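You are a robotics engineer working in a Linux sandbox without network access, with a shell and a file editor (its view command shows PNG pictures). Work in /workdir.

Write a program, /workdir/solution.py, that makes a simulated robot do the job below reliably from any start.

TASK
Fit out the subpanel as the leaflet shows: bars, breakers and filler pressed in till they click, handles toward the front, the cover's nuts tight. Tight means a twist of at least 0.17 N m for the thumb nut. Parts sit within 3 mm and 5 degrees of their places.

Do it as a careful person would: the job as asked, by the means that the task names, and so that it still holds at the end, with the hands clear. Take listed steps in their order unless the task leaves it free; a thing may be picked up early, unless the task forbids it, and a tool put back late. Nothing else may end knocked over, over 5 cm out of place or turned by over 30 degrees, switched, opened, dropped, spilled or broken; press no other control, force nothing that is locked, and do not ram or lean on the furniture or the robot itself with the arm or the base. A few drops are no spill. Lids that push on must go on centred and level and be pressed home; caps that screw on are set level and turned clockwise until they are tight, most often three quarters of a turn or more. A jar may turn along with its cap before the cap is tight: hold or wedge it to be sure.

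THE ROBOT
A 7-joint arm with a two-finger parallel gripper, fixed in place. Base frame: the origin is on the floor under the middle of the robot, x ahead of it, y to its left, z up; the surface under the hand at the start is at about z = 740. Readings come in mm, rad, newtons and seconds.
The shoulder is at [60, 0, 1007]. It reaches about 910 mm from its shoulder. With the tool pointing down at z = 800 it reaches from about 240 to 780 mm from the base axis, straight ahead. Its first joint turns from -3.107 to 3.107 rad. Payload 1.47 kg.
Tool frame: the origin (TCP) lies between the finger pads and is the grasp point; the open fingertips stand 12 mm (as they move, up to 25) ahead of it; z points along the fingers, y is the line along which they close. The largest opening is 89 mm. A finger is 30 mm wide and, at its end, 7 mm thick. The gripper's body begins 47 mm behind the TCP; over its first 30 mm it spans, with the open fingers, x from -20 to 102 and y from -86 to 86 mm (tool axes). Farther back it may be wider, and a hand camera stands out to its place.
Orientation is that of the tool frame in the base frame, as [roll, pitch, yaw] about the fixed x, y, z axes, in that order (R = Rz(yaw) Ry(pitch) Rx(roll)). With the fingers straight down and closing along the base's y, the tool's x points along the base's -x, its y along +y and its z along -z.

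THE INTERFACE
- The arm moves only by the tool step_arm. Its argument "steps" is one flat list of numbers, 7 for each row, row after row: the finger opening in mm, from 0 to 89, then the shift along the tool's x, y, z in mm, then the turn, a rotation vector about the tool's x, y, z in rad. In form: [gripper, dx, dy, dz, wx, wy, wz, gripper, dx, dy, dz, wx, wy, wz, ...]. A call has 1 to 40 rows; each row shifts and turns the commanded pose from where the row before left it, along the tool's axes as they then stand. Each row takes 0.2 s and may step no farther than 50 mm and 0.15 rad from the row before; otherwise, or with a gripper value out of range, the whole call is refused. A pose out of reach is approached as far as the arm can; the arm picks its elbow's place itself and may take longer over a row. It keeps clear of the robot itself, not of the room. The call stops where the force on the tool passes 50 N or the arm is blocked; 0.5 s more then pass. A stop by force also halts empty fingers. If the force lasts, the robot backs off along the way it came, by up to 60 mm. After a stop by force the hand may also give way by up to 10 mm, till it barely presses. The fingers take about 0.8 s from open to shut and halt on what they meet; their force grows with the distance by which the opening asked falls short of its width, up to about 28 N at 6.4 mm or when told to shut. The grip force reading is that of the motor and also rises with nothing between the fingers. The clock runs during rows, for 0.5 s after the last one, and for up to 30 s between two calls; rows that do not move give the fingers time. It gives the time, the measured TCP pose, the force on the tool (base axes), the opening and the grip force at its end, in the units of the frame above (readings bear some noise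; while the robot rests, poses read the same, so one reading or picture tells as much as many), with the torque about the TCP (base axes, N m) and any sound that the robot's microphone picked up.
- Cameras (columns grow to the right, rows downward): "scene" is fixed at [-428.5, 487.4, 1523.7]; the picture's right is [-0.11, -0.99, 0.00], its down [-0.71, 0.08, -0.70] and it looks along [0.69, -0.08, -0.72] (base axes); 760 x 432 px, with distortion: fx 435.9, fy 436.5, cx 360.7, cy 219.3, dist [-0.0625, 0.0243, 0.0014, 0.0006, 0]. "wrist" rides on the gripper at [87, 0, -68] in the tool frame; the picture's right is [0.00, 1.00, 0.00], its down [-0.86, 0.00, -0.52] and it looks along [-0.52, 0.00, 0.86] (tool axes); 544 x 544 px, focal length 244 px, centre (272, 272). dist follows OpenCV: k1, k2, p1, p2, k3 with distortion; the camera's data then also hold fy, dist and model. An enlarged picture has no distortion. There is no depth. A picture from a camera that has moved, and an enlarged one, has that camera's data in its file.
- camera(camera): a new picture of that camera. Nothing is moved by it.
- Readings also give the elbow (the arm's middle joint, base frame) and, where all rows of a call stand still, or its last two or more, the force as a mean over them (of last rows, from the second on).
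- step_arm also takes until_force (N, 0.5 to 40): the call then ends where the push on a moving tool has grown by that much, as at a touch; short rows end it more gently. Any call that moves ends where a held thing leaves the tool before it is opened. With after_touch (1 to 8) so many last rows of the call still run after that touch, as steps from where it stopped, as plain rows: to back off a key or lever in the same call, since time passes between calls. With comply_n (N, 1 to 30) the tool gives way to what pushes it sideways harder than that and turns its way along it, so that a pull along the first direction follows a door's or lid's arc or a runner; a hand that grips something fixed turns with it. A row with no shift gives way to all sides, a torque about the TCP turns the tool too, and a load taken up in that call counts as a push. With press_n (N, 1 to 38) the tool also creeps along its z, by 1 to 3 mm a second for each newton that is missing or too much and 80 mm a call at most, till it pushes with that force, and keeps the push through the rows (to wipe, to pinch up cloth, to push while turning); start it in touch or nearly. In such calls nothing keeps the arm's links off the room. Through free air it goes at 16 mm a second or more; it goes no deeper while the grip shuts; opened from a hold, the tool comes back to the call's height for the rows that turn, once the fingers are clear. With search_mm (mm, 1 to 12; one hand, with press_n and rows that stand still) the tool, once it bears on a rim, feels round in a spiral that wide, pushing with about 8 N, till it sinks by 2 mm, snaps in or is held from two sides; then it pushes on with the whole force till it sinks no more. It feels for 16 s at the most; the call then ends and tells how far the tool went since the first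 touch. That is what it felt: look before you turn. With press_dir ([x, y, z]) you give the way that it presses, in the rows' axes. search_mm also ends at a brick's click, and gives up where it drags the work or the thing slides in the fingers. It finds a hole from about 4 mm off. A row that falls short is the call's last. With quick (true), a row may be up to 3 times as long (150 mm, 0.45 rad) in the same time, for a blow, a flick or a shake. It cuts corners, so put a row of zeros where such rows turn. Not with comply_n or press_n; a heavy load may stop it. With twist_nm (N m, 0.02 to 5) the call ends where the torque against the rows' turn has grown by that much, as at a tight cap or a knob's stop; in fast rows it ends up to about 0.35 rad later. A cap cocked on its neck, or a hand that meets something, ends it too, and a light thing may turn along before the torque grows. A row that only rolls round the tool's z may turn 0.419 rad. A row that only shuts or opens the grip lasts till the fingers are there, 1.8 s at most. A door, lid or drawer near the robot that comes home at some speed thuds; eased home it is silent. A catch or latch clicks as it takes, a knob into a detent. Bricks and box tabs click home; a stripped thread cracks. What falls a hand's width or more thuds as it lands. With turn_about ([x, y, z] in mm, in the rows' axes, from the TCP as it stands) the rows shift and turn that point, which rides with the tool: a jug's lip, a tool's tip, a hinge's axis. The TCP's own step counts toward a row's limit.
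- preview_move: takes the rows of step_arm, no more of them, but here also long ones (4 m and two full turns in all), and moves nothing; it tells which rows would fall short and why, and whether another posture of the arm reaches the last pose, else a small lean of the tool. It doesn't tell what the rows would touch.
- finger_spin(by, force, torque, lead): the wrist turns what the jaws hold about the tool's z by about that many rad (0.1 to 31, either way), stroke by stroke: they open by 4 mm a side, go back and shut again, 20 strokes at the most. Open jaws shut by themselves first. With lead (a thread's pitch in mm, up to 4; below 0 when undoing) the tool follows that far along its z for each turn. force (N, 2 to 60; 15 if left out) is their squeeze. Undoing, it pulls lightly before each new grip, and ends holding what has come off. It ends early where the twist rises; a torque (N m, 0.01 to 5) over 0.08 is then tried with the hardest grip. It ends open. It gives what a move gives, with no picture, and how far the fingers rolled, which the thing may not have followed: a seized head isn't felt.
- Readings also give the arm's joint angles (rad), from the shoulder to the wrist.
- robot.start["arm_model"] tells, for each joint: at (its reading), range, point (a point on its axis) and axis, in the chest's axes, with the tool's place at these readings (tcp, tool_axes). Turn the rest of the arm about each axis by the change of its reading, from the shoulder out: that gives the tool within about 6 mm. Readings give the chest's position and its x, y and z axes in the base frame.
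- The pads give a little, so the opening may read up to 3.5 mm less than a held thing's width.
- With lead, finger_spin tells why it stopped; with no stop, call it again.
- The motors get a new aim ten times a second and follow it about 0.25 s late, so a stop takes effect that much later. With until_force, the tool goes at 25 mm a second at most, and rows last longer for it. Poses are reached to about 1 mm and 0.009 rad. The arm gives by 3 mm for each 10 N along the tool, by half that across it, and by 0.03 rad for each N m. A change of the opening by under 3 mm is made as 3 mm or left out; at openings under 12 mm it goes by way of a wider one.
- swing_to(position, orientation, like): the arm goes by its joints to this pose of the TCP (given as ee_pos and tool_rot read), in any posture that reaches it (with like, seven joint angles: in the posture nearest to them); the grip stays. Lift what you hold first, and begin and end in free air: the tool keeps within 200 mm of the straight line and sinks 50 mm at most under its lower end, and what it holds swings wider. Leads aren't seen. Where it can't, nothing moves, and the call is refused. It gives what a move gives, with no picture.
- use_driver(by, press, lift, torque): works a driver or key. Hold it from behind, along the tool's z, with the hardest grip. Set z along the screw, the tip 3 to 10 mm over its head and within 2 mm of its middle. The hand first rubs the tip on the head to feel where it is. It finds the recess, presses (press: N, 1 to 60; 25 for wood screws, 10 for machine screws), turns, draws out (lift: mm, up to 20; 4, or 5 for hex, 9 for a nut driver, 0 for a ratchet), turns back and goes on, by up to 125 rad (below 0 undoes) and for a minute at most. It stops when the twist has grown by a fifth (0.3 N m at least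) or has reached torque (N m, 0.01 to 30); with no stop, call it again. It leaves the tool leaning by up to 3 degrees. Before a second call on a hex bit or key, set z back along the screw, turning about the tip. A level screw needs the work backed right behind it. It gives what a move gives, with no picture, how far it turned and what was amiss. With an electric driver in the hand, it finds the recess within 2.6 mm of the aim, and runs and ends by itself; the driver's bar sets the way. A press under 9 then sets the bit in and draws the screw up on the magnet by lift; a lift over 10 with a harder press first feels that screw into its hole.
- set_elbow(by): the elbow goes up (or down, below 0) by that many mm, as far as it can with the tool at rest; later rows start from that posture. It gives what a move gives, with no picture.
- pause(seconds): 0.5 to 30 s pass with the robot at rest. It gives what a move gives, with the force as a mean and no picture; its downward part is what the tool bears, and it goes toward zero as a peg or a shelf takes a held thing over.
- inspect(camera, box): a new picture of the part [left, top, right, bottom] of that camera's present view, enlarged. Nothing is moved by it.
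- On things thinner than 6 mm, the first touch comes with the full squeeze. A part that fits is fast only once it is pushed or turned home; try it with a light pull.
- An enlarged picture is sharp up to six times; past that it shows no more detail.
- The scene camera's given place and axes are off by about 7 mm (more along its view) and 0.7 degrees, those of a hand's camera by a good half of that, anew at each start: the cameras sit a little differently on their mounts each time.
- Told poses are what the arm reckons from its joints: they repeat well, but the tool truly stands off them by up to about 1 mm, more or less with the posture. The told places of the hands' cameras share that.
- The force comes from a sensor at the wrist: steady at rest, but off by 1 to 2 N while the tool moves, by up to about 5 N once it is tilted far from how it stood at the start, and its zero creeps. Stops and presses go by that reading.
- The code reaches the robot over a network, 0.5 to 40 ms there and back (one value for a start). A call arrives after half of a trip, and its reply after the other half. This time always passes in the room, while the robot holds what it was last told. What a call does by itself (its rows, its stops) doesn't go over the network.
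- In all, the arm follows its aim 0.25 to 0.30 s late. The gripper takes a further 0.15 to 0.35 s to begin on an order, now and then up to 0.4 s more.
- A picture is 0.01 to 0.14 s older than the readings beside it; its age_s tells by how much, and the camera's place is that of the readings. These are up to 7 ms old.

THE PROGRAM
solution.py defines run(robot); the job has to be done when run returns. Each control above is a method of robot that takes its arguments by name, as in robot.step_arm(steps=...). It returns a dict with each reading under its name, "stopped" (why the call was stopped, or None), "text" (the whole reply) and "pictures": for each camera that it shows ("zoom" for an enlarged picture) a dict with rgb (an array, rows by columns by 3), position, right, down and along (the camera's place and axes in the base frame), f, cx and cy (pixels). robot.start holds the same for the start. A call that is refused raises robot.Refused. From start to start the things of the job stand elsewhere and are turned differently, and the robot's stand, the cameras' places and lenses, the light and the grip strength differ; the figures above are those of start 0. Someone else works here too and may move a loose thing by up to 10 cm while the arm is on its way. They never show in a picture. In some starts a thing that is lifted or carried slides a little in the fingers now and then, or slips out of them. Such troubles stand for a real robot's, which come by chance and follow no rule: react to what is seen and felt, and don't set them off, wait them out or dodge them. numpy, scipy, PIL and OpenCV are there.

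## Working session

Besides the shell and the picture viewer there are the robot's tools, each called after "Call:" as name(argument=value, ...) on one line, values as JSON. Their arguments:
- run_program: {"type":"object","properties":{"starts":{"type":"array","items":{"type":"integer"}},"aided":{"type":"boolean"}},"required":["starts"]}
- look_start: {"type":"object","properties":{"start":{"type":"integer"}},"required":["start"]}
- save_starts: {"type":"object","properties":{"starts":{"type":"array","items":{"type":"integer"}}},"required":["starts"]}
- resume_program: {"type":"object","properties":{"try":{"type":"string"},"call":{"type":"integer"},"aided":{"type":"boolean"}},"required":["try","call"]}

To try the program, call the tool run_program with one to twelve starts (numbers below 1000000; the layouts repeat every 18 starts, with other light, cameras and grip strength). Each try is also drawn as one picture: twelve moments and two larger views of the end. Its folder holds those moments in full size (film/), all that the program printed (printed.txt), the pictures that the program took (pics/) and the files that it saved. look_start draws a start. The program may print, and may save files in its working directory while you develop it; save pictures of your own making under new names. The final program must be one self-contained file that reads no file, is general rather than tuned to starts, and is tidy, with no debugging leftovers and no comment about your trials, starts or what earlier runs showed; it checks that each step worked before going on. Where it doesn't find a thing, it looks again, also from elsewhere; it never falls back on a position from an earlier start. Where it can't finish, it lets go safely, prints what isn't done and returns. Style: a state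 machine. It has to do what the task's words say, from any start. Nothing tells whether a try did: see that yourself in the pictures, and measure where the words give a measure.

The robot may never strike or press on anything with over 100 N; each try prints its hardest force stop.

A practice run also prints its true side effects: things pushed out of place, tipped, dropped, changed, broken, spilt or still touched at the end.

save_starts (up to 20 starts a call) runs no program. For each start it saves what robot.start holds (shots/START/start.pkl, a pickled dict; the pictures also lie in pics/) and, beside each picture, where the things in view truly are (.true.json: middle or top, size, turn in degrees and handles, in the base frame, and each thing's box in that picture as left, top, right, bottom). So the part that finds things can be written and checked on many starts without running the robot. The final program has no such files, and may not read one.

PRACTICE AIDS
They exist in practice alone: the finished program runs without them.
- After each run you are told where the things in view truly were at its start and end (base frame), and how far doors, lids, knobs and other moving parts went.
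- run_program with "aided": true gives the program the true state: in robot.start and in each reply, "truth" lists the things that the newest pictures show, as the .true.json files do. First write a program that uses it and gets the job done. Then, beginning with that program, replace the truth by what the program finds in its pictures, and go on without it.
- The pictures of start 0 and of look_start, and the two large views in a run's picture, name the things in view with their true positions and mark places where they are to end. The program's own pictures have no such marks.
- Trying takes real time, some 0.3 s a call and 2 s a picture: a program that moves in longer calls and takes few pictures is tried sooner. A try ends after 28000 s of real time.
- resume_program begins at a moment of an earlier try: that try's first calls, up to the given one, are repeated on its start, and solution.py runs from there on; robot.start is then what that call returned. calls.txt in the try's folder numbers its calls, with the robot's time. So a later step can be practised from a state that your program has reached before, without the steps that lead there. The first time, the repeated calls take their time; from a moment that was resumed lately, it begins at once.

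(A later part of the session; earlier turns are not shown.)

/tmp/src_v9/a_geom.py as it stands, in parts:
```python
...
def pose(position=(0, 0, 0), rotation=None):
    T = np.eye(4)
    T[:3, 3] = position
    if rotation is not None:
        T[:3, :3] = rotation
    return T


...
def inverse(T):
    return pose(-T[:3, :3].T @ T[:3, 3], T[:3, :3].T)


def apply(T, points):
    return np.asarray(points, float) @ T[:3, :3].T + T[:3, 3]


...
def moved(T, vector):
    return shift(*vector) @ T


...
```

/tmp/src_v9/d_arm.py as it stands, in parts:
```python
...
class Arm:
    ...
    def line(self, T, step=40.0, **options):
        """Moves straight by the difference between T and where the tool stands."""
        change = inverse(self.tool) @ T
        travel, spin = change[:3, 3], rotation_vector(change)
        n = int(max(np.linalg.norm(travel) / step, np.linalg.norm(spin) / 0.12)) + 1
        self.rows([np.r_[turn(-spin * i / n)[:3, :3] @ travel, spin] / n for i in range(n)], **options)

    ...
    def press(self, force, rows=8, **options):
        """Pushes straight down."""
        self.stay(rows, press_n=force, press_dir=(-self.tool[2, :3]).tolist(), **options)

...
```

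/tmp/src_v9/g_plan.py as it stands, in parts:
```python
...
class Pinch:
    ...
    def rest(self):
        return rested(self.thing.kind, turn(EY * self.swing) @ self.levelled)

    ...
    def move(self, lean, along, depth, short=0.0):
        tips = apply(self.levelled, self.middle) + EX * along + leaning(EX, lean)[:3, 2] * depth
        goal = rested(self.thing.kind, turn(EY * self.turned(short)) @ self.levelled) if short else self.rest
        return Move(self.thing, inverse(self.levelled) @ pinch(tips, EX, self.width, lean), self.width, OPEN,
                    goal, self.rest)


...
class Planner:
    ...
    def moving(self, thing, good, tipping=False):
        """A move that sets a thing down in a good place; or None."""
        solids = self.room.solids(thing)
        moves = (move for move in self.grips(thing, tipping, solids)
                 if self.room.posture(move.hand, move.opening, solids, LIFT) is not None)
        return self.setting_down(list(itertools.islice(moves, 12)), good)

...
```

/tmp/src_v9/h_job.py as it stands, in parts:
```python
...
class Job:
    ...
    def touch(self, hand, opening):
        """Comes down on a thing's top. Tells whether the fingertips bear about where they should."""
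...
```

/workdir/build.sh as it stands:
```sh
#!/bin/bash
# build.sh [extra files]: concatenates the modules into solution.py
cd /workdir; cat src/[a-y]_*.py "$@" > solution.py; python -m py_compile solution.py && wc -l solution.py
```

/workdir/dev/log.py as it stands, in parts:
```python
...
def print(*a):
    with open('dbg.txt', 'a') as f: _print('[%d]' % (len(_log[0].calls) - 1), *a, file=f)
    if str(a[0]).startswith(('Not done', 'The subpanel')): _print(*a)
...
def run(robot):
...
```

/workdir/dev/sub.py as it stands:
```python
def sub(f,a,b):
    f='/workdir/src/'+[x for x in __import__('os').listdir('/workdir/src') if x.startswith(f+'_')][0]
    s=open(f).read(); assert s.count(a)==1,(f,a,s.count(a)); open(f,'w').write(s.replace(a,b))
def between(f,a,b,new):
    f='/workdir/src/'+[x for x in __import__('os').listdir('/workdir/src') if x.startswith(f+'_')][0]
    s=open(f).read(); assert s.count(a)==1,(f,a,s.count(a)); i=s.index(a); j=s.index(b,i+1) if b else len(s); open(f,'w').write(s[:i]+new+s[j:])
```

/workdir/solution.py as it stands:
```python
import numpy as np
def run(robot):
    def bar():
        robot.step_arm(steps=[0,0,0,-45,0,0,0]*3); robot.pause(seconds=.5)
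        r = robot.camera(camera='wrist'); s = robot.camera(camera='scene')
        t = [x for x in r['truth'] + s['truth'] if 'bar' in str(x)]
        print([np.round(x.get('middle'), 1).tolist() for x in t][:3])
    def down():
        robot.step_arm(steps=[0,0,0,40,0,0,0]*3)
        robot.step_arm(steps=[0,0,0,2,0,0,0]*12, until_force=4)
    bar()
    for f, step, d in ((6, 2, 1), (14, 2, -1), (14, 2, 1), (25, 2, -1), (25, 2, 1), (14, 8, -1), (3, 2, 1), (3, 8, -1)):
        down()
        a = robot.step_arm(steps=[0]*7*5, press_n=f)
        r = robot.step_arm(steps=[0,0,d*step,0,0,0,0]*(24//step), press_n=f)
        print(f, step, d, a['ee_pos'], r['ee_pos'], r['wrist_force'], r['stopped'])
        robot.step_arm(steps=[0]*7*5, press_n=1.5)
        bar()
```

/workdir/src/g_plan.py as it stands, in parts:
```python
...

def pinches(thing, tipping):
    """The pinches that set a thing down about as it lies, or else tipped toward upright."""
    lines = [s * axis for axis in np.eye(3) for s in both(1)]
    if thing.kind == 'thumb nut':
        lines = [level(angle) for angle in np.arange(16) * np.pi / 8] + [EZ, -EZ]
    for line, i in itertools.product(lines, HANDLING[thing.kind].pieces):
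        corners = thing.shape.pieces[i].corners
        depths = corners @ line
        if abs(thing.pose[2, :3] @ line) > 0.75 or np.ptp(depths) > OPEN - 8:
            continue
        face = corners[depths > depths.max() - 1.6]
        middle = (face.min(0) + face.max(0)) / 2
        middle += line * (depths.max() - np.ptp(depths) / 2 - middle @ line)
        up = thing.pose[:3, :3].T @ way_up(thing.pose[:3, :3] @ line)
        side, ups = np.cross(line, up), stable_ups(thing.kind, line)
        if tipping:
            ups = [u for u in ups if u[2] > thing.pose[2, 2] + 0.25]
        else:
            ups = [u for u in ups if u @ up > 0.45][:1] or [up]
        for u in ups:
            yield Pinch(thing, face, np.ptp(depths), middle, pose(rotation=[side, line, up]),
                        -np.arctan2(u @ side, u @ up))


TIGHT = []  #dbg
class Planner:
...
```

Call:
resume_program(try="037_start61", call=167, aided=true)

```text
start 61: the program crashed; ended at 250 s after 4 calls; force stops 0; side effects: none; picture: runs/038_start61/film.png
truly, at the start (base frame, mm): panel cover middle [191.0, 584.0, 769.0], turned 34.0 degrees; terminal bar middle [271.0, 284.0, 745.0], turned -100.0 degrees; terminal bar middle [405.0, 185.0, 749.0], turned -53.0 degrees; double breaker middle [735.0, 44.0, 765.0], turned -149.0 degrees; arc fault breaker middle [558.0, 177.0, 774.0], turned -56.0 degrees; single breaker middle [705.0, 222.0, 774.0], turned -53.0 degrees; ground fault breaker middle [620.0, 13.0, 774.0], turned -64.0 degrees; single breaker middle [634.0, 155.0, 774.0], turned -18.0 degrees; arc fault breaker middle [640.0, 285.0, 774.0], turned -67.0 degrees; filler plate middle [355.0, 254.0, 750.0], turned 128.0 degrees; thumb nut middle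 [453.0, 130.0, 747.0], turned -33.0 degrees; thumb nut middle [497.0, 108.0, 747.0], turned -14.0 degrees
truly, at the end (base frame, mm): panel cover middle [191.0, 584.0, 769.0], turned 34.0 degrees; terminal bar middle [271.0, 284.0, 745.0], turned -100.0 degrees; terminal bar middle [359.0, 348.0, 760.0], turned 132.0 degrees; double breaker middle [735.0, 44.0, 765.0], turned -149.0 degrees; arc fault breaker middle [558.0, 177.0, 774.0], turned -56.0 degrees; single breaker middle [705.0, 222.0, 774.0], turned -53.0 degrees; ground fault breaker middle [620.0, 13.0, 774.0], turned -64.0 degrees; single breaker middle [634.0, 155.0, 774.0], turned -18.0 degrees; filler plate middle [355.0, 254.0, 750.0], turned 128.0 degrees; thumb nut middle [453.0, 130.0, 747.0], turned -33.0 degrees; thumb nut middle [497.0, 108.0, 747.0], turned -14.0 degrees; subpanel leaflet middle [553.0, 690.0, 873.0], turned -36.0 degrees
Traceback (most recent call last):
  File "solution.py", line 11, in run
    bar()
    ~~~^^
  File "solution.py", line 7, in bar
    print([np.round(x.get('middle'), 1).tolist() for x in t][:3])
           ~~~~~~~~^^^^^^^^^^^^^^^^^^^^
TypeError: unsupported operand type(s) for *: 'NoneType' and 'float'
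```

```bash
cd /workdir; sed -n '1,3p;64,68p;165,169p' runs/037_start61/calls.txt
```

```text
1 0.8 s step_arm
2 4.2 s swing_to
3 5.2 s pause
64 78.2 s swing_to
65 79.2 s pause
66 79.2 s camera
67 80.9 s swing_to
68 82.0 s pause
165 244.7 s step_arm
166 245.4 s step_arm
167 248.2 s step_arm
168 249.6 s step_arm
169 250.9 s step_arm
```

```bash
cd /workdir; ls shots | head -3; f=$(ls shots/*/pics/*wrist*.true.json | head -1); head -c 700 $f
```

```text
0
1
10
{"time_s": 0.0, "things": [{"name": "panel cover", "centre": [74.0, 633.0, 769.0], "size": [288.0, 198.0, 22.0], "yaw": -135.0, "tilt": 0, "foot_top_z": [758.0, 780.0]}, {"name": "terminal bar", "centre": [148.0, 359.0, 745.0], "size": [80.0, 10.0, 18.0], "yaw": -155.0, "tilt": 90, "foot_top_z": [740.0, 750.0], "box": [374, 0, 393, 14]}, {"name": "terminal bar", "centre": [234.0, 305.0, 745.0], "size": [80.0, 10.0, 18.0], "yaw": -97.0, "tilt": 90, "foot_top_z": [740.0, 750.0], "box": [296, 45, 356, 73]}, {"name": "double breaker", "centre": [624.0, 235.0, 765.0], "size": [50.0, 74.0, 68.0], "yaw": 19.0, "tilt": 90, "foot_top_z": [740.0, 790.0], "box": [256, 276, 297, 317]}, {"name": "arc fau
```

```bash
cd /workdir; python - <<'E'
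s=open('solution.py').read()
s=s.replace("""t = [x for x in r['truth'] + s['truth'] if 'bar' in str(x)]
        print([np.round(x.get('middle'), 1).tolist() for x in t][:3])""","""t = [x for x in r['truth'] + s['truth'] if 'bar' in x['name'] and x['centre'][2] > 752]
        print([(x['centre'], x['yaw']) for x in t][:1])""").replace("; s = robot.camera(camera='scene')","; s = r")
open('solution.py','w').write(s)
E
```

```text
(no output)
```

Call:
resume_program(try="037_start61", call=167, aided=true)

```text
start 61: the program ran to its end; ended at 341 s after 67 calls; force stops 2, the hardest at 50 N; side effects: none; picture: runs/039_start61/film.png
truly, at the start (base frame, mm): panel cover middle [191.0, 584.0, 769.0], turned 34.0 degrees; terminal bar middle [271.0, 284.0, 745.0], turned -100.0 degrees; terminal bar middle [405.0, 185.0, 749.0], turned -53.0 degrees; double breaker middle [735.0, 44.0, 765.0], turned -149.0 degrees; arc fault breaker middle [558.0, 177.0, 774.0], turned -56.0 degrees; single breaker middle [705.0, 222.0, 774.0], turned -53.0 degrees; ground fault breaker middle [620.0, 13.0, 774.0], turned -64.0 degrees; single breaker middle [634.0, 155.0, 774.0], turned -18.0 degrees; arc fault breaker middle [640.0, 285.0, 774.0], turned -67.0 degrees; filler plate middle [355.0, 254.0, 750.0], turned 128.0 degrees; thumb nut middle [453.0, 130.0, 747.0], turned -33.0 degrees; thumb nut middle [497.0, 108.0, 747.0], turned -14.0 degrees
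truly, at the end (base frame, mm): panel cover middle [191.0, 584.0, 769.0], turned 34.0 degrees; terminal bar middle [271.0, 284.0, 745.0], turned -100.0 degrees; terminal bar middle [364.0, 345.0, 760.0], turned 135.0 degrees; double breaker middle [735.0, 44.0, 765.0], turned -149.0 degrees; arc fault breaker middle [558.0, 177.0, 774.0], turned -56.0 degrees; single breaker middle [705.0, 222.0, 774.0], turned -53.0 degrees; ground fault breaker middle [620.0, 13.0, 774.0], turned -64.0 degrees; single breaker middle [634.0, 155.0, 774.0], turned -18.0 degrees; arc fault breaker middle [640.0, 285.0, 774.0], turned -67.0 degrees; filler plate middle [355.0, 254.0, 750.0], turned 128.0 degrees; thumb nut middle [453.0, 130.0, 747.0], turned -33.0 degrees; thumb nut middle [497.0, 108.0, 747.0], turned -14.0 degrees; subpanel leaflet middle [553.0, 690.0, 873.0], turned -36.0 degrees
[([359.0, 348.0, 760.0], 132.0)]
6 2 1 [345.2, 373.0, 789.8] [361.8, 355.3, 789.6] [-2.9, 0.4, 6.2] None
[([364.0, 345.0, 760.0], 134.0)]
14 2 -1 [362.2, 356.2, 789.5] [353.7, 368.3, 789.8] [-0.2, -0.2, -0.5] stopped in row 11: the force on the tool passed its limit at 50 N (the readings are from after the stop); the commanded pose is now the measured one
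[([358.0, 352.0, 760.0], 135.0)]
14 2 1 [354.1, 368.5, 789.7] [369.0, 357.0, 789.8] [-7.4, 1.7, 15.8] None
[([364.0, 345.0, 760.0], 135.0)]
25 2 -1 [371.9, 352.8, 789.7] [372.7, 354.2, 789.6] [0.0, 0.0, 0.2] stopped in row 7: the force on the tool passed its limit at 50 N (the readings are from after the stop); the commanded pose is now the measured one
[([363.0, 347.0, 760.0], 135.0)]
25 2 1 [372.0, 354.8, 789.7] [374.9, 353.5, 789.6] [-26.3, 13.3, 24.8] None
[([364.0, 346.0, 760.0], 135.0)]
14 8 -1 [389.2, 337.4, 793.5] [377.8, 353.2, 793.4] [4.0, -6.0, 12.3] None
[([364.0, 346.0, 760.0], 135.0)]
3 2 1 [372.0, 354.7, 789.8] [373.8, 352.2, 789.7] [-21.9, 20.5, 3.4] None
[([364.0, 345.0, 760.0], 135.0)]
3 8 -1 [388.8, 337.6, 793.7] [370.9, 354.4, 791.0] [0.0, -0.3, -0.2] None
[([364.0, 345.0, 760.0], 135.0)]
```

```bash
cd /workdir; python - <<'E'
import sys; sys.path.insert(0,'dev')
from sub import sub
sub('h','''        if self.touch(move.hand, 0):
            arm.press(DRAG_FORCE, 4)
            arm.line(moved(arm.tool, (move.goal - move.thing.pose)[:3, 3]), 2, press_n=DRAG_FORCE, until_force=15)
            print('  dragged', apply(inverse(self.panel), arm.tool[:3, 3]), arm.force, arm.stopped)  #dbg
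            arm.press(1.5, 5)
''','''        if self.touch(move.hand, 0):
            end = moved(arm.tool, (move.goal - move.thing.pose)[:3, 3])
            for _ in range(4):
                arm.press(DRAG_FORCE, 4)
                arm.line(end, 2, press_n=DRAG_FORCE, until_force=15)
                print('  dragged', apply(inverse(self.panel), arm.tool[:3, 3]), arm.force, str(arm.stopped)[:20])  #dbg
                if not arm.stopped:
                    break
            arm.press(1.5, 5)
''')
E
python dev/mkres.py 032_start58 11; ./build.sh dev/log.py /tmp/res.py
```

```text
resume at 0
2482 solution.py
```

Call:
resume_program(try="032_start58", call=1023)

```text
start 58: the program ran to its end; ended at 3208 s after 1186 calls; force stops 0; side effects: none; picture: runs/040_start58/film.png
truly, at the start (base frame, mm): panel cover middle [145.0, 704.0, 769.0], turned -135.0 degrees; terminal bar middle [155.0, 447.0, 749.0], turned -50.0 degrees; terminal bar middle [302.0, 376.0, 749.0], turned -58.0 degrees; double breaker middle [699.0, 260.0, 774.0], turned -60.0 degrees; arc fault breaker middle [441.0, 304.0, 774.0], turned -62.0 degrees; single breaker middle [675.0, 389.0, 752.0], turned 46.0 degrees; ground fault breaker middle [590.0, 223.0, 774.0], turned -45.0 degrees; single breaker middle [553.0, 290.0, 752.0], turned 22.0 degrees; arc fault breaker middle [580.0, 429.0, 774.0], turned -54.0 degrees; filler plate middle [641.0, 186.0, 750.0], turned -57.0 degrees; thumb nut middle [360.0, 236.0, 747.0], turned -102.0 degrees; thumb nut middle [473.0, 242.0, 747.0], turned -28.0 degrees
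truly, at the end (base frame, mm): panel cover middle [374.0, 516.0, 821.0], turned -45.0 degrees; double breaker middle [339.0, 588.0, 796.0], turned -45.0 degrees; arc fault breaker middle [366.0, 562.0, 796.0], turned -45.0 degrees; single breaker middle [570.0, 117.0, 752.0], turned 89.0 degrees; ground fault breaker middle [402.0, 526.0, 796.0], turned -45.0 degrees; single breaker middle [587.0, 432.0, 752.0], turned -28.0 degrees; arc fault breaker middle [438.0, 490.0, 796.0], turned -45.0 degrees; filler plate middle [456.0, 471.0, 818.0], turned -46.0 degrees; thumb nut middle [281.0, 596.0, 819.0], turned -47.0 degrees; thumb nut middle [455.0, 422.0, 819.0], turned -43.0 degrees
Not done: filler in slot 8
cpu 243 calls 1187 pics 336
```

```bash
cd /workdir; cat runs/032_start58/printed.txt | head -30; cut -c1-220 runs/040_start58/dbg.txt | grep -v "other" | head -60
```

```text
Setback in take: the fingers did not close on the thing as they should
Done: left terminal bar
Done: right terminal bar
Done: double breaker in slot 1-2
Done: arc fault breaker in slot 3
Done: arc fault breaker in slot 7
Setback in carry: the thing slipped out of the fingers
Done: single breaker in slot 4
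Done: ground fault breaker in slot 5
Setback in lift: the thing slipped out of the fingers
Done: single breaker in slot 6
Done: cover
Done: left thumb nut
Done: right thumb nut
Setback in carry: the thing slipped out of the fingers
Setback in plan: the filler plate has been moved too often
Setback in plan: the filler plate has been moved too often
Setback in plan: the filler plate has been moved too often
Setback in plan: the filler plate has been moved too often
Setback in plan: the filler plate has been moved too often
Setback in plan: the filler plate has been moved too often
Setback in plan: the filler plate has been moved too often
Setback in plan: the filler plate has been moved too often
Setback in plan: the filler plate has been moved too often
Setback in plan: the filler plate has been moved too often
Setback in plan: the filler plate has been moved too often
Setback in plan: the filler plate has been moved too often
Not done: filler in slot 8
[43] survey 9 2 0 of 1 ['filler plate']
[56]   seek ['filler plate'] []
[56]   oddities [array([186.,  90.]), array([ -82., -158.]), array([ 415., -138.])]
[68]   seek ['filler plate'] [(np.float64(0.26), array([558., 423., 757.]), array([ 0.06,  0.25, -0.97])), (np.float64(0.23), array([578., 430., 753.]), array([-0.98, -0.01, -0.2 ]))]
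[75] study filler plate [ 0.06  0.25 -0.97] [ 1.35 -0.25  0.5 ] 0.3 [0.79]
[87]   seek ['filler plate'] [(np.float64(0.28), array([577., 428., 763.]), array([ 0.05, -0.01,  1.  ])), (np.float64(0.26), array([576., 428., 763.]), array([ 0.04, -0.02,  1.  ]))]
[87] plan filler plate (array([ 250., -105.,    0.]), array([ 0., -0.,  1.])) from [203.38  81.52  22.58] lean [0, -1] 24 38 False
[90]   hover [-1.15 -2.31  0.01] 0.31 126 [ 0.69  0.84 -0.04  1.06  0.08  1.26  2.65]
[93] Setback in take: the hand met something on its way to the filler plate
[123] survey 9 2 0 of 1 ['filler plate']
[136]   seek ['filler plate'] []
[136]   oddities [array([186.,  90.]), array([ 416., -139.]), array([ -81., -159.])]
[148]   seek ['filler plate'] [(np.float64(0.24), array([560., 424., 757.]), array([-0.04, -0.12, -0.99])), (np.float64(0.24), array([578., 430., 763.]), array([ 0.  , -0.01,  1.  ]))]
[155] study filler plate [-0.04 -0.12 -0.99] [-0.07  0.17  0.28] 0.44 [0.8]
[155] plan filler plate (array([250., -97.,  14.]), array([-0.8, -0. , -0.6])) from [194.44  66.28  17.63] lean [-20, 31] 52 66 False
[158]   hover [ 0.3  -0.02 -0.03] 0.29 147 [ 0.58  0.54  0.04  1.66  0.37  0.72 -0.74]
[168] Setback in take: the fingers did not close on the thing as they should
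[199] survey 9 2 0 of 1 ['filler plate']
[212]   seek ['filler plate'] []
[212]   oddities [array([188.,  93.]), array([ 415., -138.]), array([ -82., -158.]), array([-232.,   52.]), array([-235.,   13.]), array([-232.,  -28.]), array([-230.,  -65.]), array([-230., -102.])]
[224]   seek ['filler plate'] [(np.float64(0.27), array([585., 469., 760.]), array([-0.  ,  0.22, -0.98])), (np.float64(0.27), array([564., 424., 759.]), array([-0.  , -0.19, -0.98]))]
[231] study filler plate [-0.    0.22 -0.98] [ 0.9  -0.81 -0.49] 0.29 [0.76]
[243]   seek ['filler plate'] [(np.float64(0.25), array([585., 469., 760.]), array([-0.02,  0.22, -0.97])), (np.float64(0.25), array([585., 469., 760.]), array([ 0.03, -0.22, -0.97]))]
[243] plan filler plate (array([303., -71.,  14.]), array([ 0.8,  0. , -0.6])) from [180.68 116.46  19.64] lean [19, -35] 52 60 False
[246]   hover [-0.74 -1.18 -0.11] 0.27 150 [0.58 0.78 0.01 1.26 0.45 0.96 2.4 ]
[254] Setback in take: the hand met something at the filler plate
[284] survey 9 2 0 of 1 ['filler plate']
[297]   seek ['filler plate'] []
[297]   oddities [array([189.,  94.]), array([ 415., -139.]), array([ -82., -159.])]
[309]   seek ['filler plate'] [(np.float64(0.27), array([587., 469., 759.]), array([-0.04, -0.22, -0.97])), (np.float64(0.25), array([566., 423., 757.]), array([-0.  ,  0.15, -0.99]))]
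[316] study filler plate [-0.04 -0.22 -0.97] [-0.17  0.33  0.22] 0.27 [0.78]
[328]   seek ['filler plate'] [(np.float64(0.3), array([587., 469., 761.]), array([ 0.  ,  0.23, -0.97])), (np.float64(0.3), array([587., 469., 761.]), array([-0.01, -0.25, -0.97]))]
[328] plan filler plate (array([250., -97.,  14.]), array([ 0.8, -0. , -0.6])) from [182.01 118.1   20.48] lean [-24, 28] 52 66 False
[331]   hover [-0.81  0.09 -0.01] 0.47 147 [ 0.57  0.73  0.03  1.37  0.53  0.84 -0.79]
[341] Setback in take: the fingers did not close on the thing as they should
[372] survey 9 2 0 of 1 ['filler plate']
[385]   seek ['filler plate'] []
[385]   oddities [array([194.,  95.]), array([ 416., -139.]), array([ -81., -159.])]
[397]   seek ['filler plate'] [(np.float64(0.23), array([593., 424., 752.]), array([ 0.99, -0.  ,  0.17])), (np.float64(0.2), array([587., 422., 756.]), array([-0.86, -0.02, -0.51]))]
[404] study filler plate [ 0.99 -0.    0.17] [-0.46 -0.43  0.09] 0.21 [0.88]
[416]   seek ['filler plate'] [(np.float64(0.29), array([568., 418., 751.]), array([-0.27, -0.01, -0.96])), (np.float64(0.27), array([595., 422., 754.]), array([ 0.9 , -0.04,  0.44]))]
[416] plan filler plate [ 14.15 -14.13   0.  ] from [204.6   68.05  10.76] lean [0, 0] 0 0 False
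[421]   touch 0.9455934606636447 [-1.1 -0.5  0.7]
[423]   dragged [245.28  67.54  48.55] [-2.3  1.4  5.8] None
[453] survey 9 2 0 of 1 ['filler plate']
[466]   seek ['filler plate'] []
[466]   oddities [array([212.,  93.]), array([ 415., -139.]), array([ -81., -159.])]
[478]   seek ['filler plate'] [(np.float64(0.24), array([606., 410., 752.]), array([0.99, 0.  , 0.13])), (np.float64(0.23), array([609., 409., 754.]), array([0.89, 0.02, 0.46]))]
[485] study filler plate [0.99 0.   0.13] [-0.51 -0.74 -0.16] 0.2 [0.88]
[497]   seek ['filler plate'] [(np.float64(0.28), array([608., 407., 754.]), array([ 0.9 , -0.1 ,  0.43])), (np.float64(0.28), array([608., 407., 754.]), array([ 0.9 , -0.05,  0.43]))]
[497] plan filler plate (array([ 250., -105.,    0.]), array([-0.,  0.,  1.])) from [240.19  88.72  13.97] lean [-15, 21] 52 66 False
[500]   hover [-0.67 -1.92 -0.  ] 0.3 145 [ 0.54  0.88  0.01  1.04  0.28  1.29 -2.21]
[509] Setback in take: the hand met something at the filler plate
[539] survey 9 2 0 of 1 ['filler plate']
[552]   seek ['filler plate'] []
[552]   oddities [array([211.,  93.]), array([ 415., -138.]), array([ -82., -158.]), array([-230.,  -38.]), array([-467.,  312.]), array([-522.,  271.])]
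[564]   seek ['filler plate'] [(np.float64(0.25), array([581., 406., 751.]), array([ 0.06,  0.01, -1.  ])), (np.float64(0.24), array([608., 408., 755.]), array([0.89, 0.01, 0.46]))]
[571] study filler plate [ 0.  0. -1.] [ 4.49 -1.99 -0.07] 0.37 [0.79]
[583]   seek ['filler plate'] [(np.float64(0.3), array([579., 402., 749.]), array([-0.37, -0.01, -0.93])), (np.float64(0.24), array([600., 408., 757.]), array([-0.87,  0.  , -0.49]))]
[583] plan filler plate (array([250., -97.,  14.]), array([-0.8, -0. , -0.6])) from [223.87  64.86   8.59] lean [0, 31] 52 66 False
```

View /workdir/runs/040_start58/film.png

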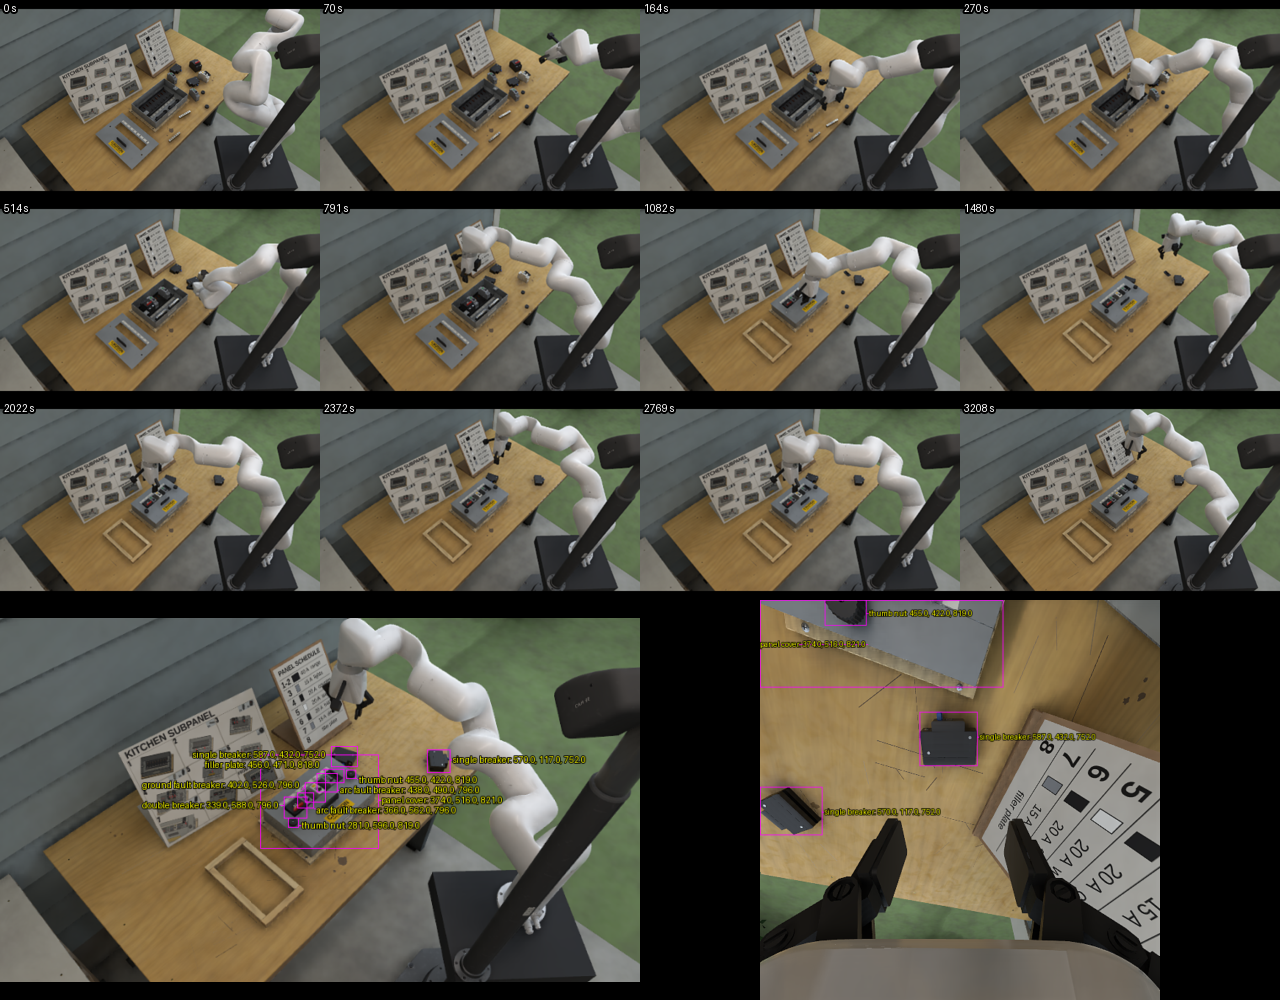

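```bash
cd /workdir; cat > /tmp/flip.py <<'E'


import inspect as _inspect
_src = open(__file__).read() if '__file__' in globals() else ''
def _flip(robot):
    global pinches
    forward = pinches
    src = _src[_src.index('def pinches('):_src.index('TIGHT = []')].replace('u[2] > thing.pose[2, 2] + 0.25', 'u[2] < thing.pose[2, 2] - 0.25').replace('def pinches', 'def _back')
    exec(src, globals())
    j = Job(robot); j.todo = [TASKS[-1]] + TASKS[:-1]
    phase = [0, 0]
    normal = j.plan
    def plan():
        global pinches
        if phase[0] == 0 and j.thing.pose[2, 2] < -0.5:
            phase[0] = 1; print('UPSIDE DOWN', j.thing.pose[2, :3])
        if phase[0] == 0:
            phase[1] += 1
            if phase[1] > 8: return None
            pinches = _back
            j.move = j.planner.moving(j.thing, lambda later: True, True)
            pinches = forward
            j.move = j.move or j.planner.moving(j.thing, lambda later: np.linalg.norm(later.middle - j.thing.middle) > 60)
            print('back', j.move and j.move.rest[2, :3])
            return j.approach if j.move else None
        nxt = normal()
        if j.move.rest is None and j.move.width:
            print('RIGHTED'); return None
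        return nxt
    j.plan = plan
    j.run()
_run = _flip
E
./build.sh dev/log.py /tmp/flip.py
```

```text
2493 solution.py
```

Call:
run_program(starts=[58,3,12])

```text
start 58: the program ran to its end; ended at 728 s after 493 calls; force stops 0; side effects: none; picture: runs/041_start58/film.png
truly, at the start (base frame, mm): panel cover middle [145.0, 704.0, 769.0], turned -135.0 degrees; terminal bar middle [155.0, 447.0, 749.0], turned -50.0 degrees; terminal bar middle [302.0, 376.0, 749.0], turned -58.0 degrees; double breaker middle [699.0, 260.0, 774.0], turned -60.0 degrees; arc fault breaker middle [441.0, 304.0, 774.0], turned -62.0 degrees; single breaker middle [675.0, 389.0, 752.0], turned 46.0 degrees; ground fault breaker middle [590.0, 223.0, 774.0], turned -45.0 degrees; single breaker middle [553.0, 290.0, 752.0], turned 22.0 degrees; arc fault breaker middle [580.0, 429.0, 774.0], turned -54.0 degrees; filler plate middle [641.0, 186.0, 750.0], turned -57.0 degrees; thumb nut middle [360.0, 236.0, 747.0], turned -102.0 degrees; thumb nut middle [473.0, 242.0, 747.0], turned -28.0 degrees
truly, at the end (base frame, mm): panel cover middle [145.0, 704.0, 769.0], turned -135.0 degrees; terminal bar middle [155.0, 447.0, 749.0], turned -50.0 degrees; terminal bar middle [302.0, 376.0, 749.0], turned -58.0 degrees; double breaker middle [699.0, 260.0, 774.0], turned -60.0 degrees; arc fault breaker middle [441.0, 304.0, 774.0], turned -62.0 degrees; single breaker middle [675.0, 389.0, 752.0], turned 46.0 degrees; ground fault breaker middle [590.0, 223.0, 774.0], turned -45.0 degrees; single breaker middle [553.0, 290.0, 752.0], turned 22.0 degrees; arc fault breaker middle [580.0, 429.0, 774.0], turned -54.0 degrees; filler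 plate middle [627.0, 116.0, 752.0], turned -75.0 degrees; thumb nut middle [360.0, 236.0, 747.0], turned -102.0 degrees; thumb nut middle [473.0, 242.0, 747.0], turned -28.0 degrees
cpu 66 calls 494 pics 117

start 3: the program ran to its end; ended at 415 s after 281 calls; force stops 0; side effects: none; picture: runs/041_start3/film.png
truly, at the start (base frame, mm): panel cover middle [180.0, 527.0, 769.0], turned -135.0 degrees; terminal bar middle [241.0, 273.0, 745.0], turned -98.0 degrees; terminal bar middle [320.0, 207.0, 745.0], turned -84.0 degrees; double breaker middle [756.0, 148.0, 774.0], turned -48.0 degrees; arc fault breaker middle [490.0, 150.0, 774.0], turned -56.0 degrees; single breaker middle [680.0, 192.0, 752.0], turned 147.0 degrees; ground fault breaker middle [641.0, 15.0, 752.0], turned -147.0 degrees; single breaker middle [562.0, 83.0, 774.0], turned -48.0 degrees; arc fault breaker middle [586.0, 223.0, 774.0], turned -53.0 degrees; filler plate middle [518.0, -27.0, 750.0], turned -178.0 degrees; thumb nut middle [405.0, 55.0, 747.0], turned -59.0 degrees; thumb nut middle [542.0, 127.0, 747.0], turned -50.0 degrees
truly, at the end (base frame, mm): panel cover middle [180.0, 527.0, 769.0], turned -135.0 degrees; terminal bar middle [241.0, 273.0, 745.0], turned -98.0 degrees; double breaker middle [756.0, 148.0, 774.0], turned -48.0 degrees; arc fault breaker middle [490.0, 150.0, 774.0], turned -56.0 degrees; single breaker middle [680.0, 192.0, 752.0], turned 147.0 degrees; ground fault breaker middle [641.0, 15.0, 752.0], turned -147.0 degrees; single breaker middle [562.0, 83.0, 774.0], turned -48.0 degrees; arc fault breaker middle [586.0, 223.0, 774.0], turned -53.0 degrees; filler plate middle [692.0, -114.0, 750.0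], turned -135.0 degrees; thumb nut middle [405.0, 55.0, 747.0], turned -59.0 degrees; thumb nut middle [542.0, 127.0, 747.0], turned -50.0 degrees
cpu 30 calls 282 pics 58

start 12: the program ran to its end; ended at 339 s after 237 calls; force stops 0; side effects: none; picture: runs/041_start12/film.png
truly, at the start (base frame, mm): panel cover middle [464.0, 307.0, 769.0], turned 9.0 degrees; terminal bar middle [343.0, 96.0, 745.0], turned -85.0 degrees; terminal bar middle [292.0, -15.0, 745.0], turned -37.0 degrees; double breaker middle [548.0, -399.0, 774.0], turned -104.0 degrees; arc fault breaker middle [408.0, -221.0, 774.0], turned -51.0 degrees; single breaker middle [526.0, -313.0, 774.0], turned -104.0 degrees; ground fault breaker middle [425.0, -400.0, 774.0], turned -86.0 degrees; single breaker middle [365.0, -312.0, 774.0], turned -99.0 degrees; arc fault breaker middle [520.0, -244.0, 774.0], turned -81.0 degrees; filler plate middle [279.0, -382.0, 750.0], turned -159.0 degrees; thumb nut middle [289.0, -103.0, 747.0], turned -101.0 degrees; thumb nut middle [322.0, -187.0, 747.0], turned -113.0 degrees
truly, at the end (base frame, mm): panel cover middle [464.0, 307.0, 769.0], turned 9.0 degrees; terminal bar middle [343.0, 96.0, 745.0], turned -85.0 degrees; terminal bar middle [292.0, -15.0, 745.0], turned -37.0 degrees; double breaker middle [548.0, -399.0, 774.0], turned -104.0 degrees; arc fault breaker middle [408.0, -221.0, 774.0], turned -51.0 degrees; single breaker middle [526.0, -313.0, 774.0], turned -104.0 degrees; ground fault breaker middle [425.0, -400.0, 774.0], turned -86.0 degrees; single breaker middle [365.0, -312.0, 774.0], turned -99.0 degrees; arc fault breaker middle [520.0, -244.0, 774.0], turned -81.0 degrees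; filler plate middle [374.0, -506.0, 750.0], turned -179.0 degrees; thumb nut middle [289.0, -103.0, 747.0], turned -101.0 degrees; thumb nut middle [322.0, -187.0, 747.0], turned -113.0 degrees
cpu 25 calls 238 pics 51
```

```bash
cd /workdir; for s in 58 3 12; do echo == $s; cut -c1-200 runs/041_start$s/dbg.txt | grep -E "back|UPSIDE|RIGHTED|study|plan|Setback|set down"; done
```

```text
== 58
[82] study filler plate [0. 0. 1.] [ 0.13  0.25 -0.43] 0.52 [0.9]
[82] back [-0.89  0.    0.45]
[99] Setback in carry: the thing slipped out of the fingers
[161] study filler plate [-1.  0.  0.] [-0.04  0.82 -0.37] 0.32 [0.9]
[173] back [-0.8  0.  -0.6]
[182] Setback in take: the hand met something on its way to the filler plate
[244] study filler plate [-1.  0.  0.] [ 0.06  0.74 -0.23] 0.33 [0.9]
[256] back [-0.8  0.  -0.6]
[276]   set down 0.015447034981093566 [-0.5 -0.2  0.9] [ 0.26  0.62 -0.03  1.79 -0.14  0.73  1.64]
[287] study filler plate [-0.8  0.  -0.6] [-0.99  0.38 -0.1 ] 0.26 [0.86]
[299] back [-0.8 -0.  -0.6]
[314]   set down 0.028820873705626582 [-0.7 -0.1  0.8] [ 0.26  0.63 -0.03  1.78 -0.14  0.74  1.64]
[325] study filler plate [-0.8 -0.  -0.6] [-0.4   1.47  0.1 ] 0.28 [0.85]
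[337] back [-0.8  0.  -0.6]
[356]   set down 0.06325933005985007 [-0.4 -0.6  0.5] [ 0.26  0.63 -0.03  1.78 -0.13  0.73  1.64]
[367] study filler plate [-0.8  0.  -0.6] [-0.54  1.32 -0.07] 0.26 [0.85]
[379] back [-0.8 -0.  -0.6]
[394]   set down -0.12255010000899347 [-0.3 -0.5  0.9] [ 0.27  0.63 -0.04  1.78 -0.13  0.73  1.64]
[405] study filler plate [-0.8 -0.  -0.6] [-0.85  1.76 -0.12] 0.27 [0.85]
[417] back [-0.8 -0.  -0.6]
[431]   set down 0.30625046473278417 [-0.3 -0.5  0.5] [ 0.26  0.62 -0.04  1.79 -0.13  0.73  1.63]
[442] study filler plate [-0.8 -0.  -0.6] [-0.25  0.66  0.04] 0.27 [0.86]
[454] back [-0.8  0.  -0.6]
[470]   set down -0.25729392092898706 [-0.4 -0.3  0.4] [ 0.26  0.62 -0.03  1.78 -0.14  0.73  1.65]
[481] study filler plate [-0.8  0.  -0.6] [-0.09  1.82 -0.04] 0.27 [0.86]
== 3
[82] study filler plate [0. 0. 1.] [ 0.42  0.05 -0.38] 0.5 [0.9]
[82] back [0.89 0.   0.45]
[103]   set down -0.6887390855947615 [ 0.4 -1.5  0.1] [-0.51  1.04  0.07  1.21  0.86  1.28 -2.22]
[114] study filler plate [0.89 0.   0.45] [-1.04 -1.74 -0.01] 0.32 [0.64]
[126] back [0.89 0.   0.45]
[146]   set down -0.7751940299173157 [ 0.6 -1.5 -0.1] [-0.56  1.1   0.1   1.15  0.9   1.35 -2.24]
[157] study filler plate [0.89 0.   0.45] [-0.1   0.12 -1.29] 0.49 [0.85]
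[169] back [ 0.8 -0.  -0.6]
[184]   set down -0.2604841498722408 [ 0.1 -0.3 -0.3] [-0.24  0.79  0.05  1.49  0.03  0.82  2.13]
[195] study filler plate [ 0.8 -0.  -0.6] [ 0.56 -0.66 -0.38] 0.43 [0.88]
[207] UPSIDE DOWN [-0.84  0.   -0.55]
[207] plan filler plate (array([ 524., -128.,   10.]), array([-0.89, -0.  ,  0.45])) from [ 521.02 -119.68    7.1 ] lean [0, -60] 52 66 False
[228]   set down -1.2288485835023266 [ 0.3 -1.8 -0.1] [-0.56  1.12  0.07  1.13  0.94  1.39 -2.26]
[239] study filler plate [-0.89 -0.    0.45] [-0.65 -2.64 -1.39] 0.46 [0.84]
[251] plan filler plate (array([ 520., -120.,    0.]), array([0., 0., 1.])) from [ 520.95 -122.44   13.12] lean [-40, 7] 52 66 False
[270]   set down -0.6340590134506101 [-0.7 -0.2 -0.1] [-0.24  0.77  0.02  1.55  0.15  0.76  2.03]
[281] study filler plate [0. 0. 1.] [-0.42 -1.75 -0.31] 0.58 [0.9]
[281] plan filler plate final from [ 520.94 -121.54    9.49] lean [0, 0] 6 20 False
[281] RIGHTED
== 12
[82] study filler plate [0. 0. 1.] [ 0.23 -0.27 -0.43] 0.67 [0.9]
[82] back [-0.89  0.    0.45]
[103]   set down -0.9837099997081395 [0.5 0.8 0.8] [-1.41  0.98  0.07  1.38  0.91  1.36 -2.37]
[114] study filler plate [-0.89  0.    0.45] [-0.61  0.71 -1.12] 0.47 [0.84]
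[126] back [ 0.8  0.  -0.6]
[145]   set down -0.7106084736319644 [0.  0.2 0.4] [-1.34  0.87  0.07  1.49  0.82  1.19 -2.29]
[156] study filler plate [ 0.8  0.  -0.6] [-4.87 -2.69 -0.33] 0.44 [0.88]
[168] UPSIDE DOWN [-0.8   0.01 -0.59]
[168] plan filler plate (array([ 509., -113.,   10.]), array([-0.89,  0.  ,  0.45])) from [ 507.79 -109.86    8.08] lean [0, -63] 52 66 False
[188]   set down -0.6529503904619105 [0.4 0.3 0.2] [-1.44  1.03  0.08  1.33  0.95  1.43 -2.38]
[199] study filler plate [-0.89  0.    0.45] [-0.4  -0.06 -1.38] 0.51 [0.84]
[211] plan filler plate (array([ 505., -105.,    0.]), array([ 0., -0.,  1.])) from [ 505.01 -105.4    13.  ] lean [-40, 7] 52 66 False
[226]   set down 0.04259081518102903 [-0.1  0.3  0.5] [-1.06  0.63  0.01  1.79  0.17  0.67  1.96]
[237] study filler plate [ 0. -0.  1.] [-0.91 -0.57 -0.55] 0.62 [0.9]
[237] plan filler plate final from [ 505.57 -105.91    9.25] lean [0, 0] 6 20 False
[237] RIGHTED
```

```bash
cd /workdir; cut -c1-230 runs/041_start58/dbg.txt | sed -n 3,60p
```

```text
[82] study filler plate [0. 0. 1.] [ 0.13  0.25 -0.43] 0.52 [0.9]
[82] back [-0.89  0.    0.45]
[85]   hover [ 0.41 -0.93 -0.07] 0.75 166 [ 0.28  0.59 -0.01  1.51  0.1   1.07  1.22]
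[96]   take [ 0.   -0.44  0.49] [ 1.5  -0.27 -1.11] 51.9 [-0.1 -0.3  0.1] [ 0.28  0.74 -0.01  1.57  0.11  0.86  1.2 ]
[97]   carry 40 4 [-0.5  0.2  0.  -0.2  0.8  0.5 -3.6]
[99] Setback in carry: the thing slipped out of the fingers
[129] survey 9 2 11 of 12 ['filler plate']
[142]   seek ['filler plate'] []
[142]   oddities [array([411., -98.]), array([ -79., -160.])]
[154]   seek ['filler plate'] [(np.float64(0.63), array([599., 158., 751.]), array([-1.  ,  0.01,  0.02])), (np.float64(0.63), array([599., 158., 751.]), array([ 1.  , -0.01,  0.02]))]
[161] study filler plate [-1.  0.  0.] [-0.04  0.82 -0.37] 0.32 [0.9]
[173]   seek ['filler plate'] [(np.float64(0.64), array([599., 158., 751.]), array([-1.  ,  0.03,  0.03])), (np.float64(0.63), array([599., 158., 751.]), array([ 1.  , -0.04,  0.03]))]
[173] back [-0.8  0.  -0.6]
[176]   hover [-0.01 -0.65 -0.12] 0.48 164 [ 0.28  0.41 -0.    1.8   0.    0.93  1.55]
[182] Setback in take: the hand met something on its way to the filler plate
[212] survey 9 2 11 of 12 ['filler plate']
[225]   seek ['filler plate'] []
[225]   oddities [array([ 395., -160.]), array([ -81., -159.]), array([-560.,  249.])]
[237]   seek ['filler plate'] [(np.float64(0.66), array([541., 126., 751.]), array([-1.  ,  0.01,  0.03])), (np.float64(0.65), array([541., 126., 751.]), array([ 1.  , -0.01,  0.03]))]
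[244] study filler plate [-1.  0.  0.] [ 0.06  0.74 -0.23] 0.33 [0.9]
[256]   seek ['filler plate'] [(np.float64(0.66), array([541., 126., 751.]), array([-1.  ,  0.03,  0.03])), (np.float64(0.65), array([541., 126., 751.]), array([ 1.  , -0.03,  0.03]))]
[256] back [-0.8  0.  -0.6]
[259]   hover [-0.21 -0.24 -0.12] 0.48 164 [ 0.3   0.21 -0.05  2.08  0.02  0.84  1.52]
[270]   take [0.17 0.28 0.61] [ 0.39 -5.    2.66] 51.9 [-0.6 -0.2  0.2] [ 0.26  0.41 -0.01  2.14 -0.    0.59  1.56]
[271]   inland [42.49 33.36 -0.  ]
[272]   carry 28 2 [-0.   0.1 -0.  -0.1 -0.1  0.1  0. ]
[276]   set down 0.015447034981093566 [-0.5 -0.2  0.9] [ 0.26  0.62 -0.03  1.79 -0.14  0.73  1.64]
[287] study filler plate [-0.8  0.  -0.6] [-0.99  0.38 -0.1 ] 0.26 [0.86]
[299]   seek ['filler plate'] [(np.float64(0.67), array([625., 115., 750.]), array([-1.  ,  0.  ,  0.03])), (np.float64(0.65), array([625., 115., 750.]), array([ 1.  , -0.  ,  0.03]))]
[299] back [-0.8 -0.  -0.6]
[302]   hover [ 0.15 -0.36 -0.12] 0.45 164 [ 0.2   0.46 -0.01  1.73  0.    0.95  1.49]
[309]   take [0.33 0.51 0.41] [-0.59 -0.   -0.78] 51.9 [-0.7 -0.3  0.4] [ 0.21  0.63 -0.01  1.78  0.01  0.74  1.5 ]
[310]   carry 28 2 [ 0.   0.  -0.   0.  -0.1  0.   0.1]
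[314]   set down 0.028820873705626582 [-0.7 -0.1  0.8] [ 0.26  0.63 -0.03  1.78 -0.14  0.74  1.64]
[325] study filler plate [-0.8 -0.  -0.6] [-0.4   1.47  0.1 ] 0.28 [0.85]
[337]   seek ['filler plate'] [(np.float64(0.67), array([626., 116., 750.]), array([-1.  ,  0.01,  0.03])), (np.float64(0.67), array([626., 116., 750.]), array([ 1.  , -0.01,  0.03]))]
[337] back [-0.8  0.  -0.6]
[340]   hover [-0.07 -0.56 -0.13] 0.46 164 [ 0.21  0.46 -0.01  1.73  0.01  0.95  1.48]
[351]   take [-0.17 -0.62 -0.38] [ 0.41 -0.    2.29] 51.9 [-0.4 -0.2  0.3] [ 0.21  0.63 -0.02  1.78  0.02  0.73  1.49]
[352]   carry 28 2 [ 0.   0.  -0.  -0.  -0.1  0.   0.1]
[356]   set down 0.06325933005985007 [-0.4 -0.6  0.5] [ 0.26  0.63 -0.03  1.78 -0.13  0.73  1.64]
[367] study filler plate [-0.8  0.  -0.6] [-0.54  1.32 -0.07] 0.26 [0.85]
[379]   seek ['filler plate'] [(np.float64(0.69), array([626., 116., 751.]), array([-1.  ,  0.03,  0.03])), (np.float64(0.67), array([626., 116., 751.]), array([ 1.  , -0.03,  0.03]))]
[379] back [-0.8 -0.  -0.6]
[382]   hover [-0.12 -0.36 -0.13] 0.48 164 [ 0.19  0.46  0.    1.72 -0.    0.96  1.49]
[389]   take [-0.06 -0.05  0.32] [ 0.4  -0.    4.58] 51.9 [-0.4 -0.4  0. ] [ 0.2   0.63 -0.01  1.78  0.01  0.74  1.5 ]
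[390]   carry 28 2 [ 0.  -0.  -0.   0.  -0.1 -0.   0.1]
[394]   set down -0.12255010000899347 [-0.3 -0.5  0.9] [ 0.27  0.63 -0.04  1.78 -0.13  0.73  1.64]
[405] study filler plate [-0.8 -0.  -0.6] [-0.85  1.76 -0.12] 0.27 [0.85]
[417]   seek ['filler plate'] [(np.float64(0.66), array([626., 116., 750.]), array([-1.  ,  0.01,  0.02])), (np.float64(0.66), array([626., 116., 751.]), array([ 1.  , -0.02,  0.03]))]
[417] back [-0.8 -0.  -0.6]
[420]   hover [ 0.13 -0.53 -0.13] 0.47 164 [ 0.21  0.46 -0.01  1.73  0.01  0.95  1.49]
[426]   take [ 0.17 -0.37  0.42] [ 5.59  2.   -0.55] 51.9 [-0.3 -0.1  0.1] [ 0.21  0.63 -0.02  1.77  0.02  0.74  1.49]
[427]   carry 28 2 [ 0.  -0.  -0.   0.  -0.1 -0.   0.1]
[431]   set down 0.30625046473278417 [-0.3 -0.5  0.5] [ 0.26  0.62 -0.04  1.79 -0.13  0.73  1.63]
[442] study filler plate [-0.8 -0.  -0.6] [-0.25  0.66  0.04] 0.27 [0.86]
[454]   seek ['filler plate'] [(np.float64(0.67), array([626., 115., 751.]), array([-1.  ,  0.02,  0.02])), (np.float64(0.67), array([626., 115., 751.]), array([ 1.  , -0.03,  0.02]))]
[454] back [-0.8  0.  -0.6]
```

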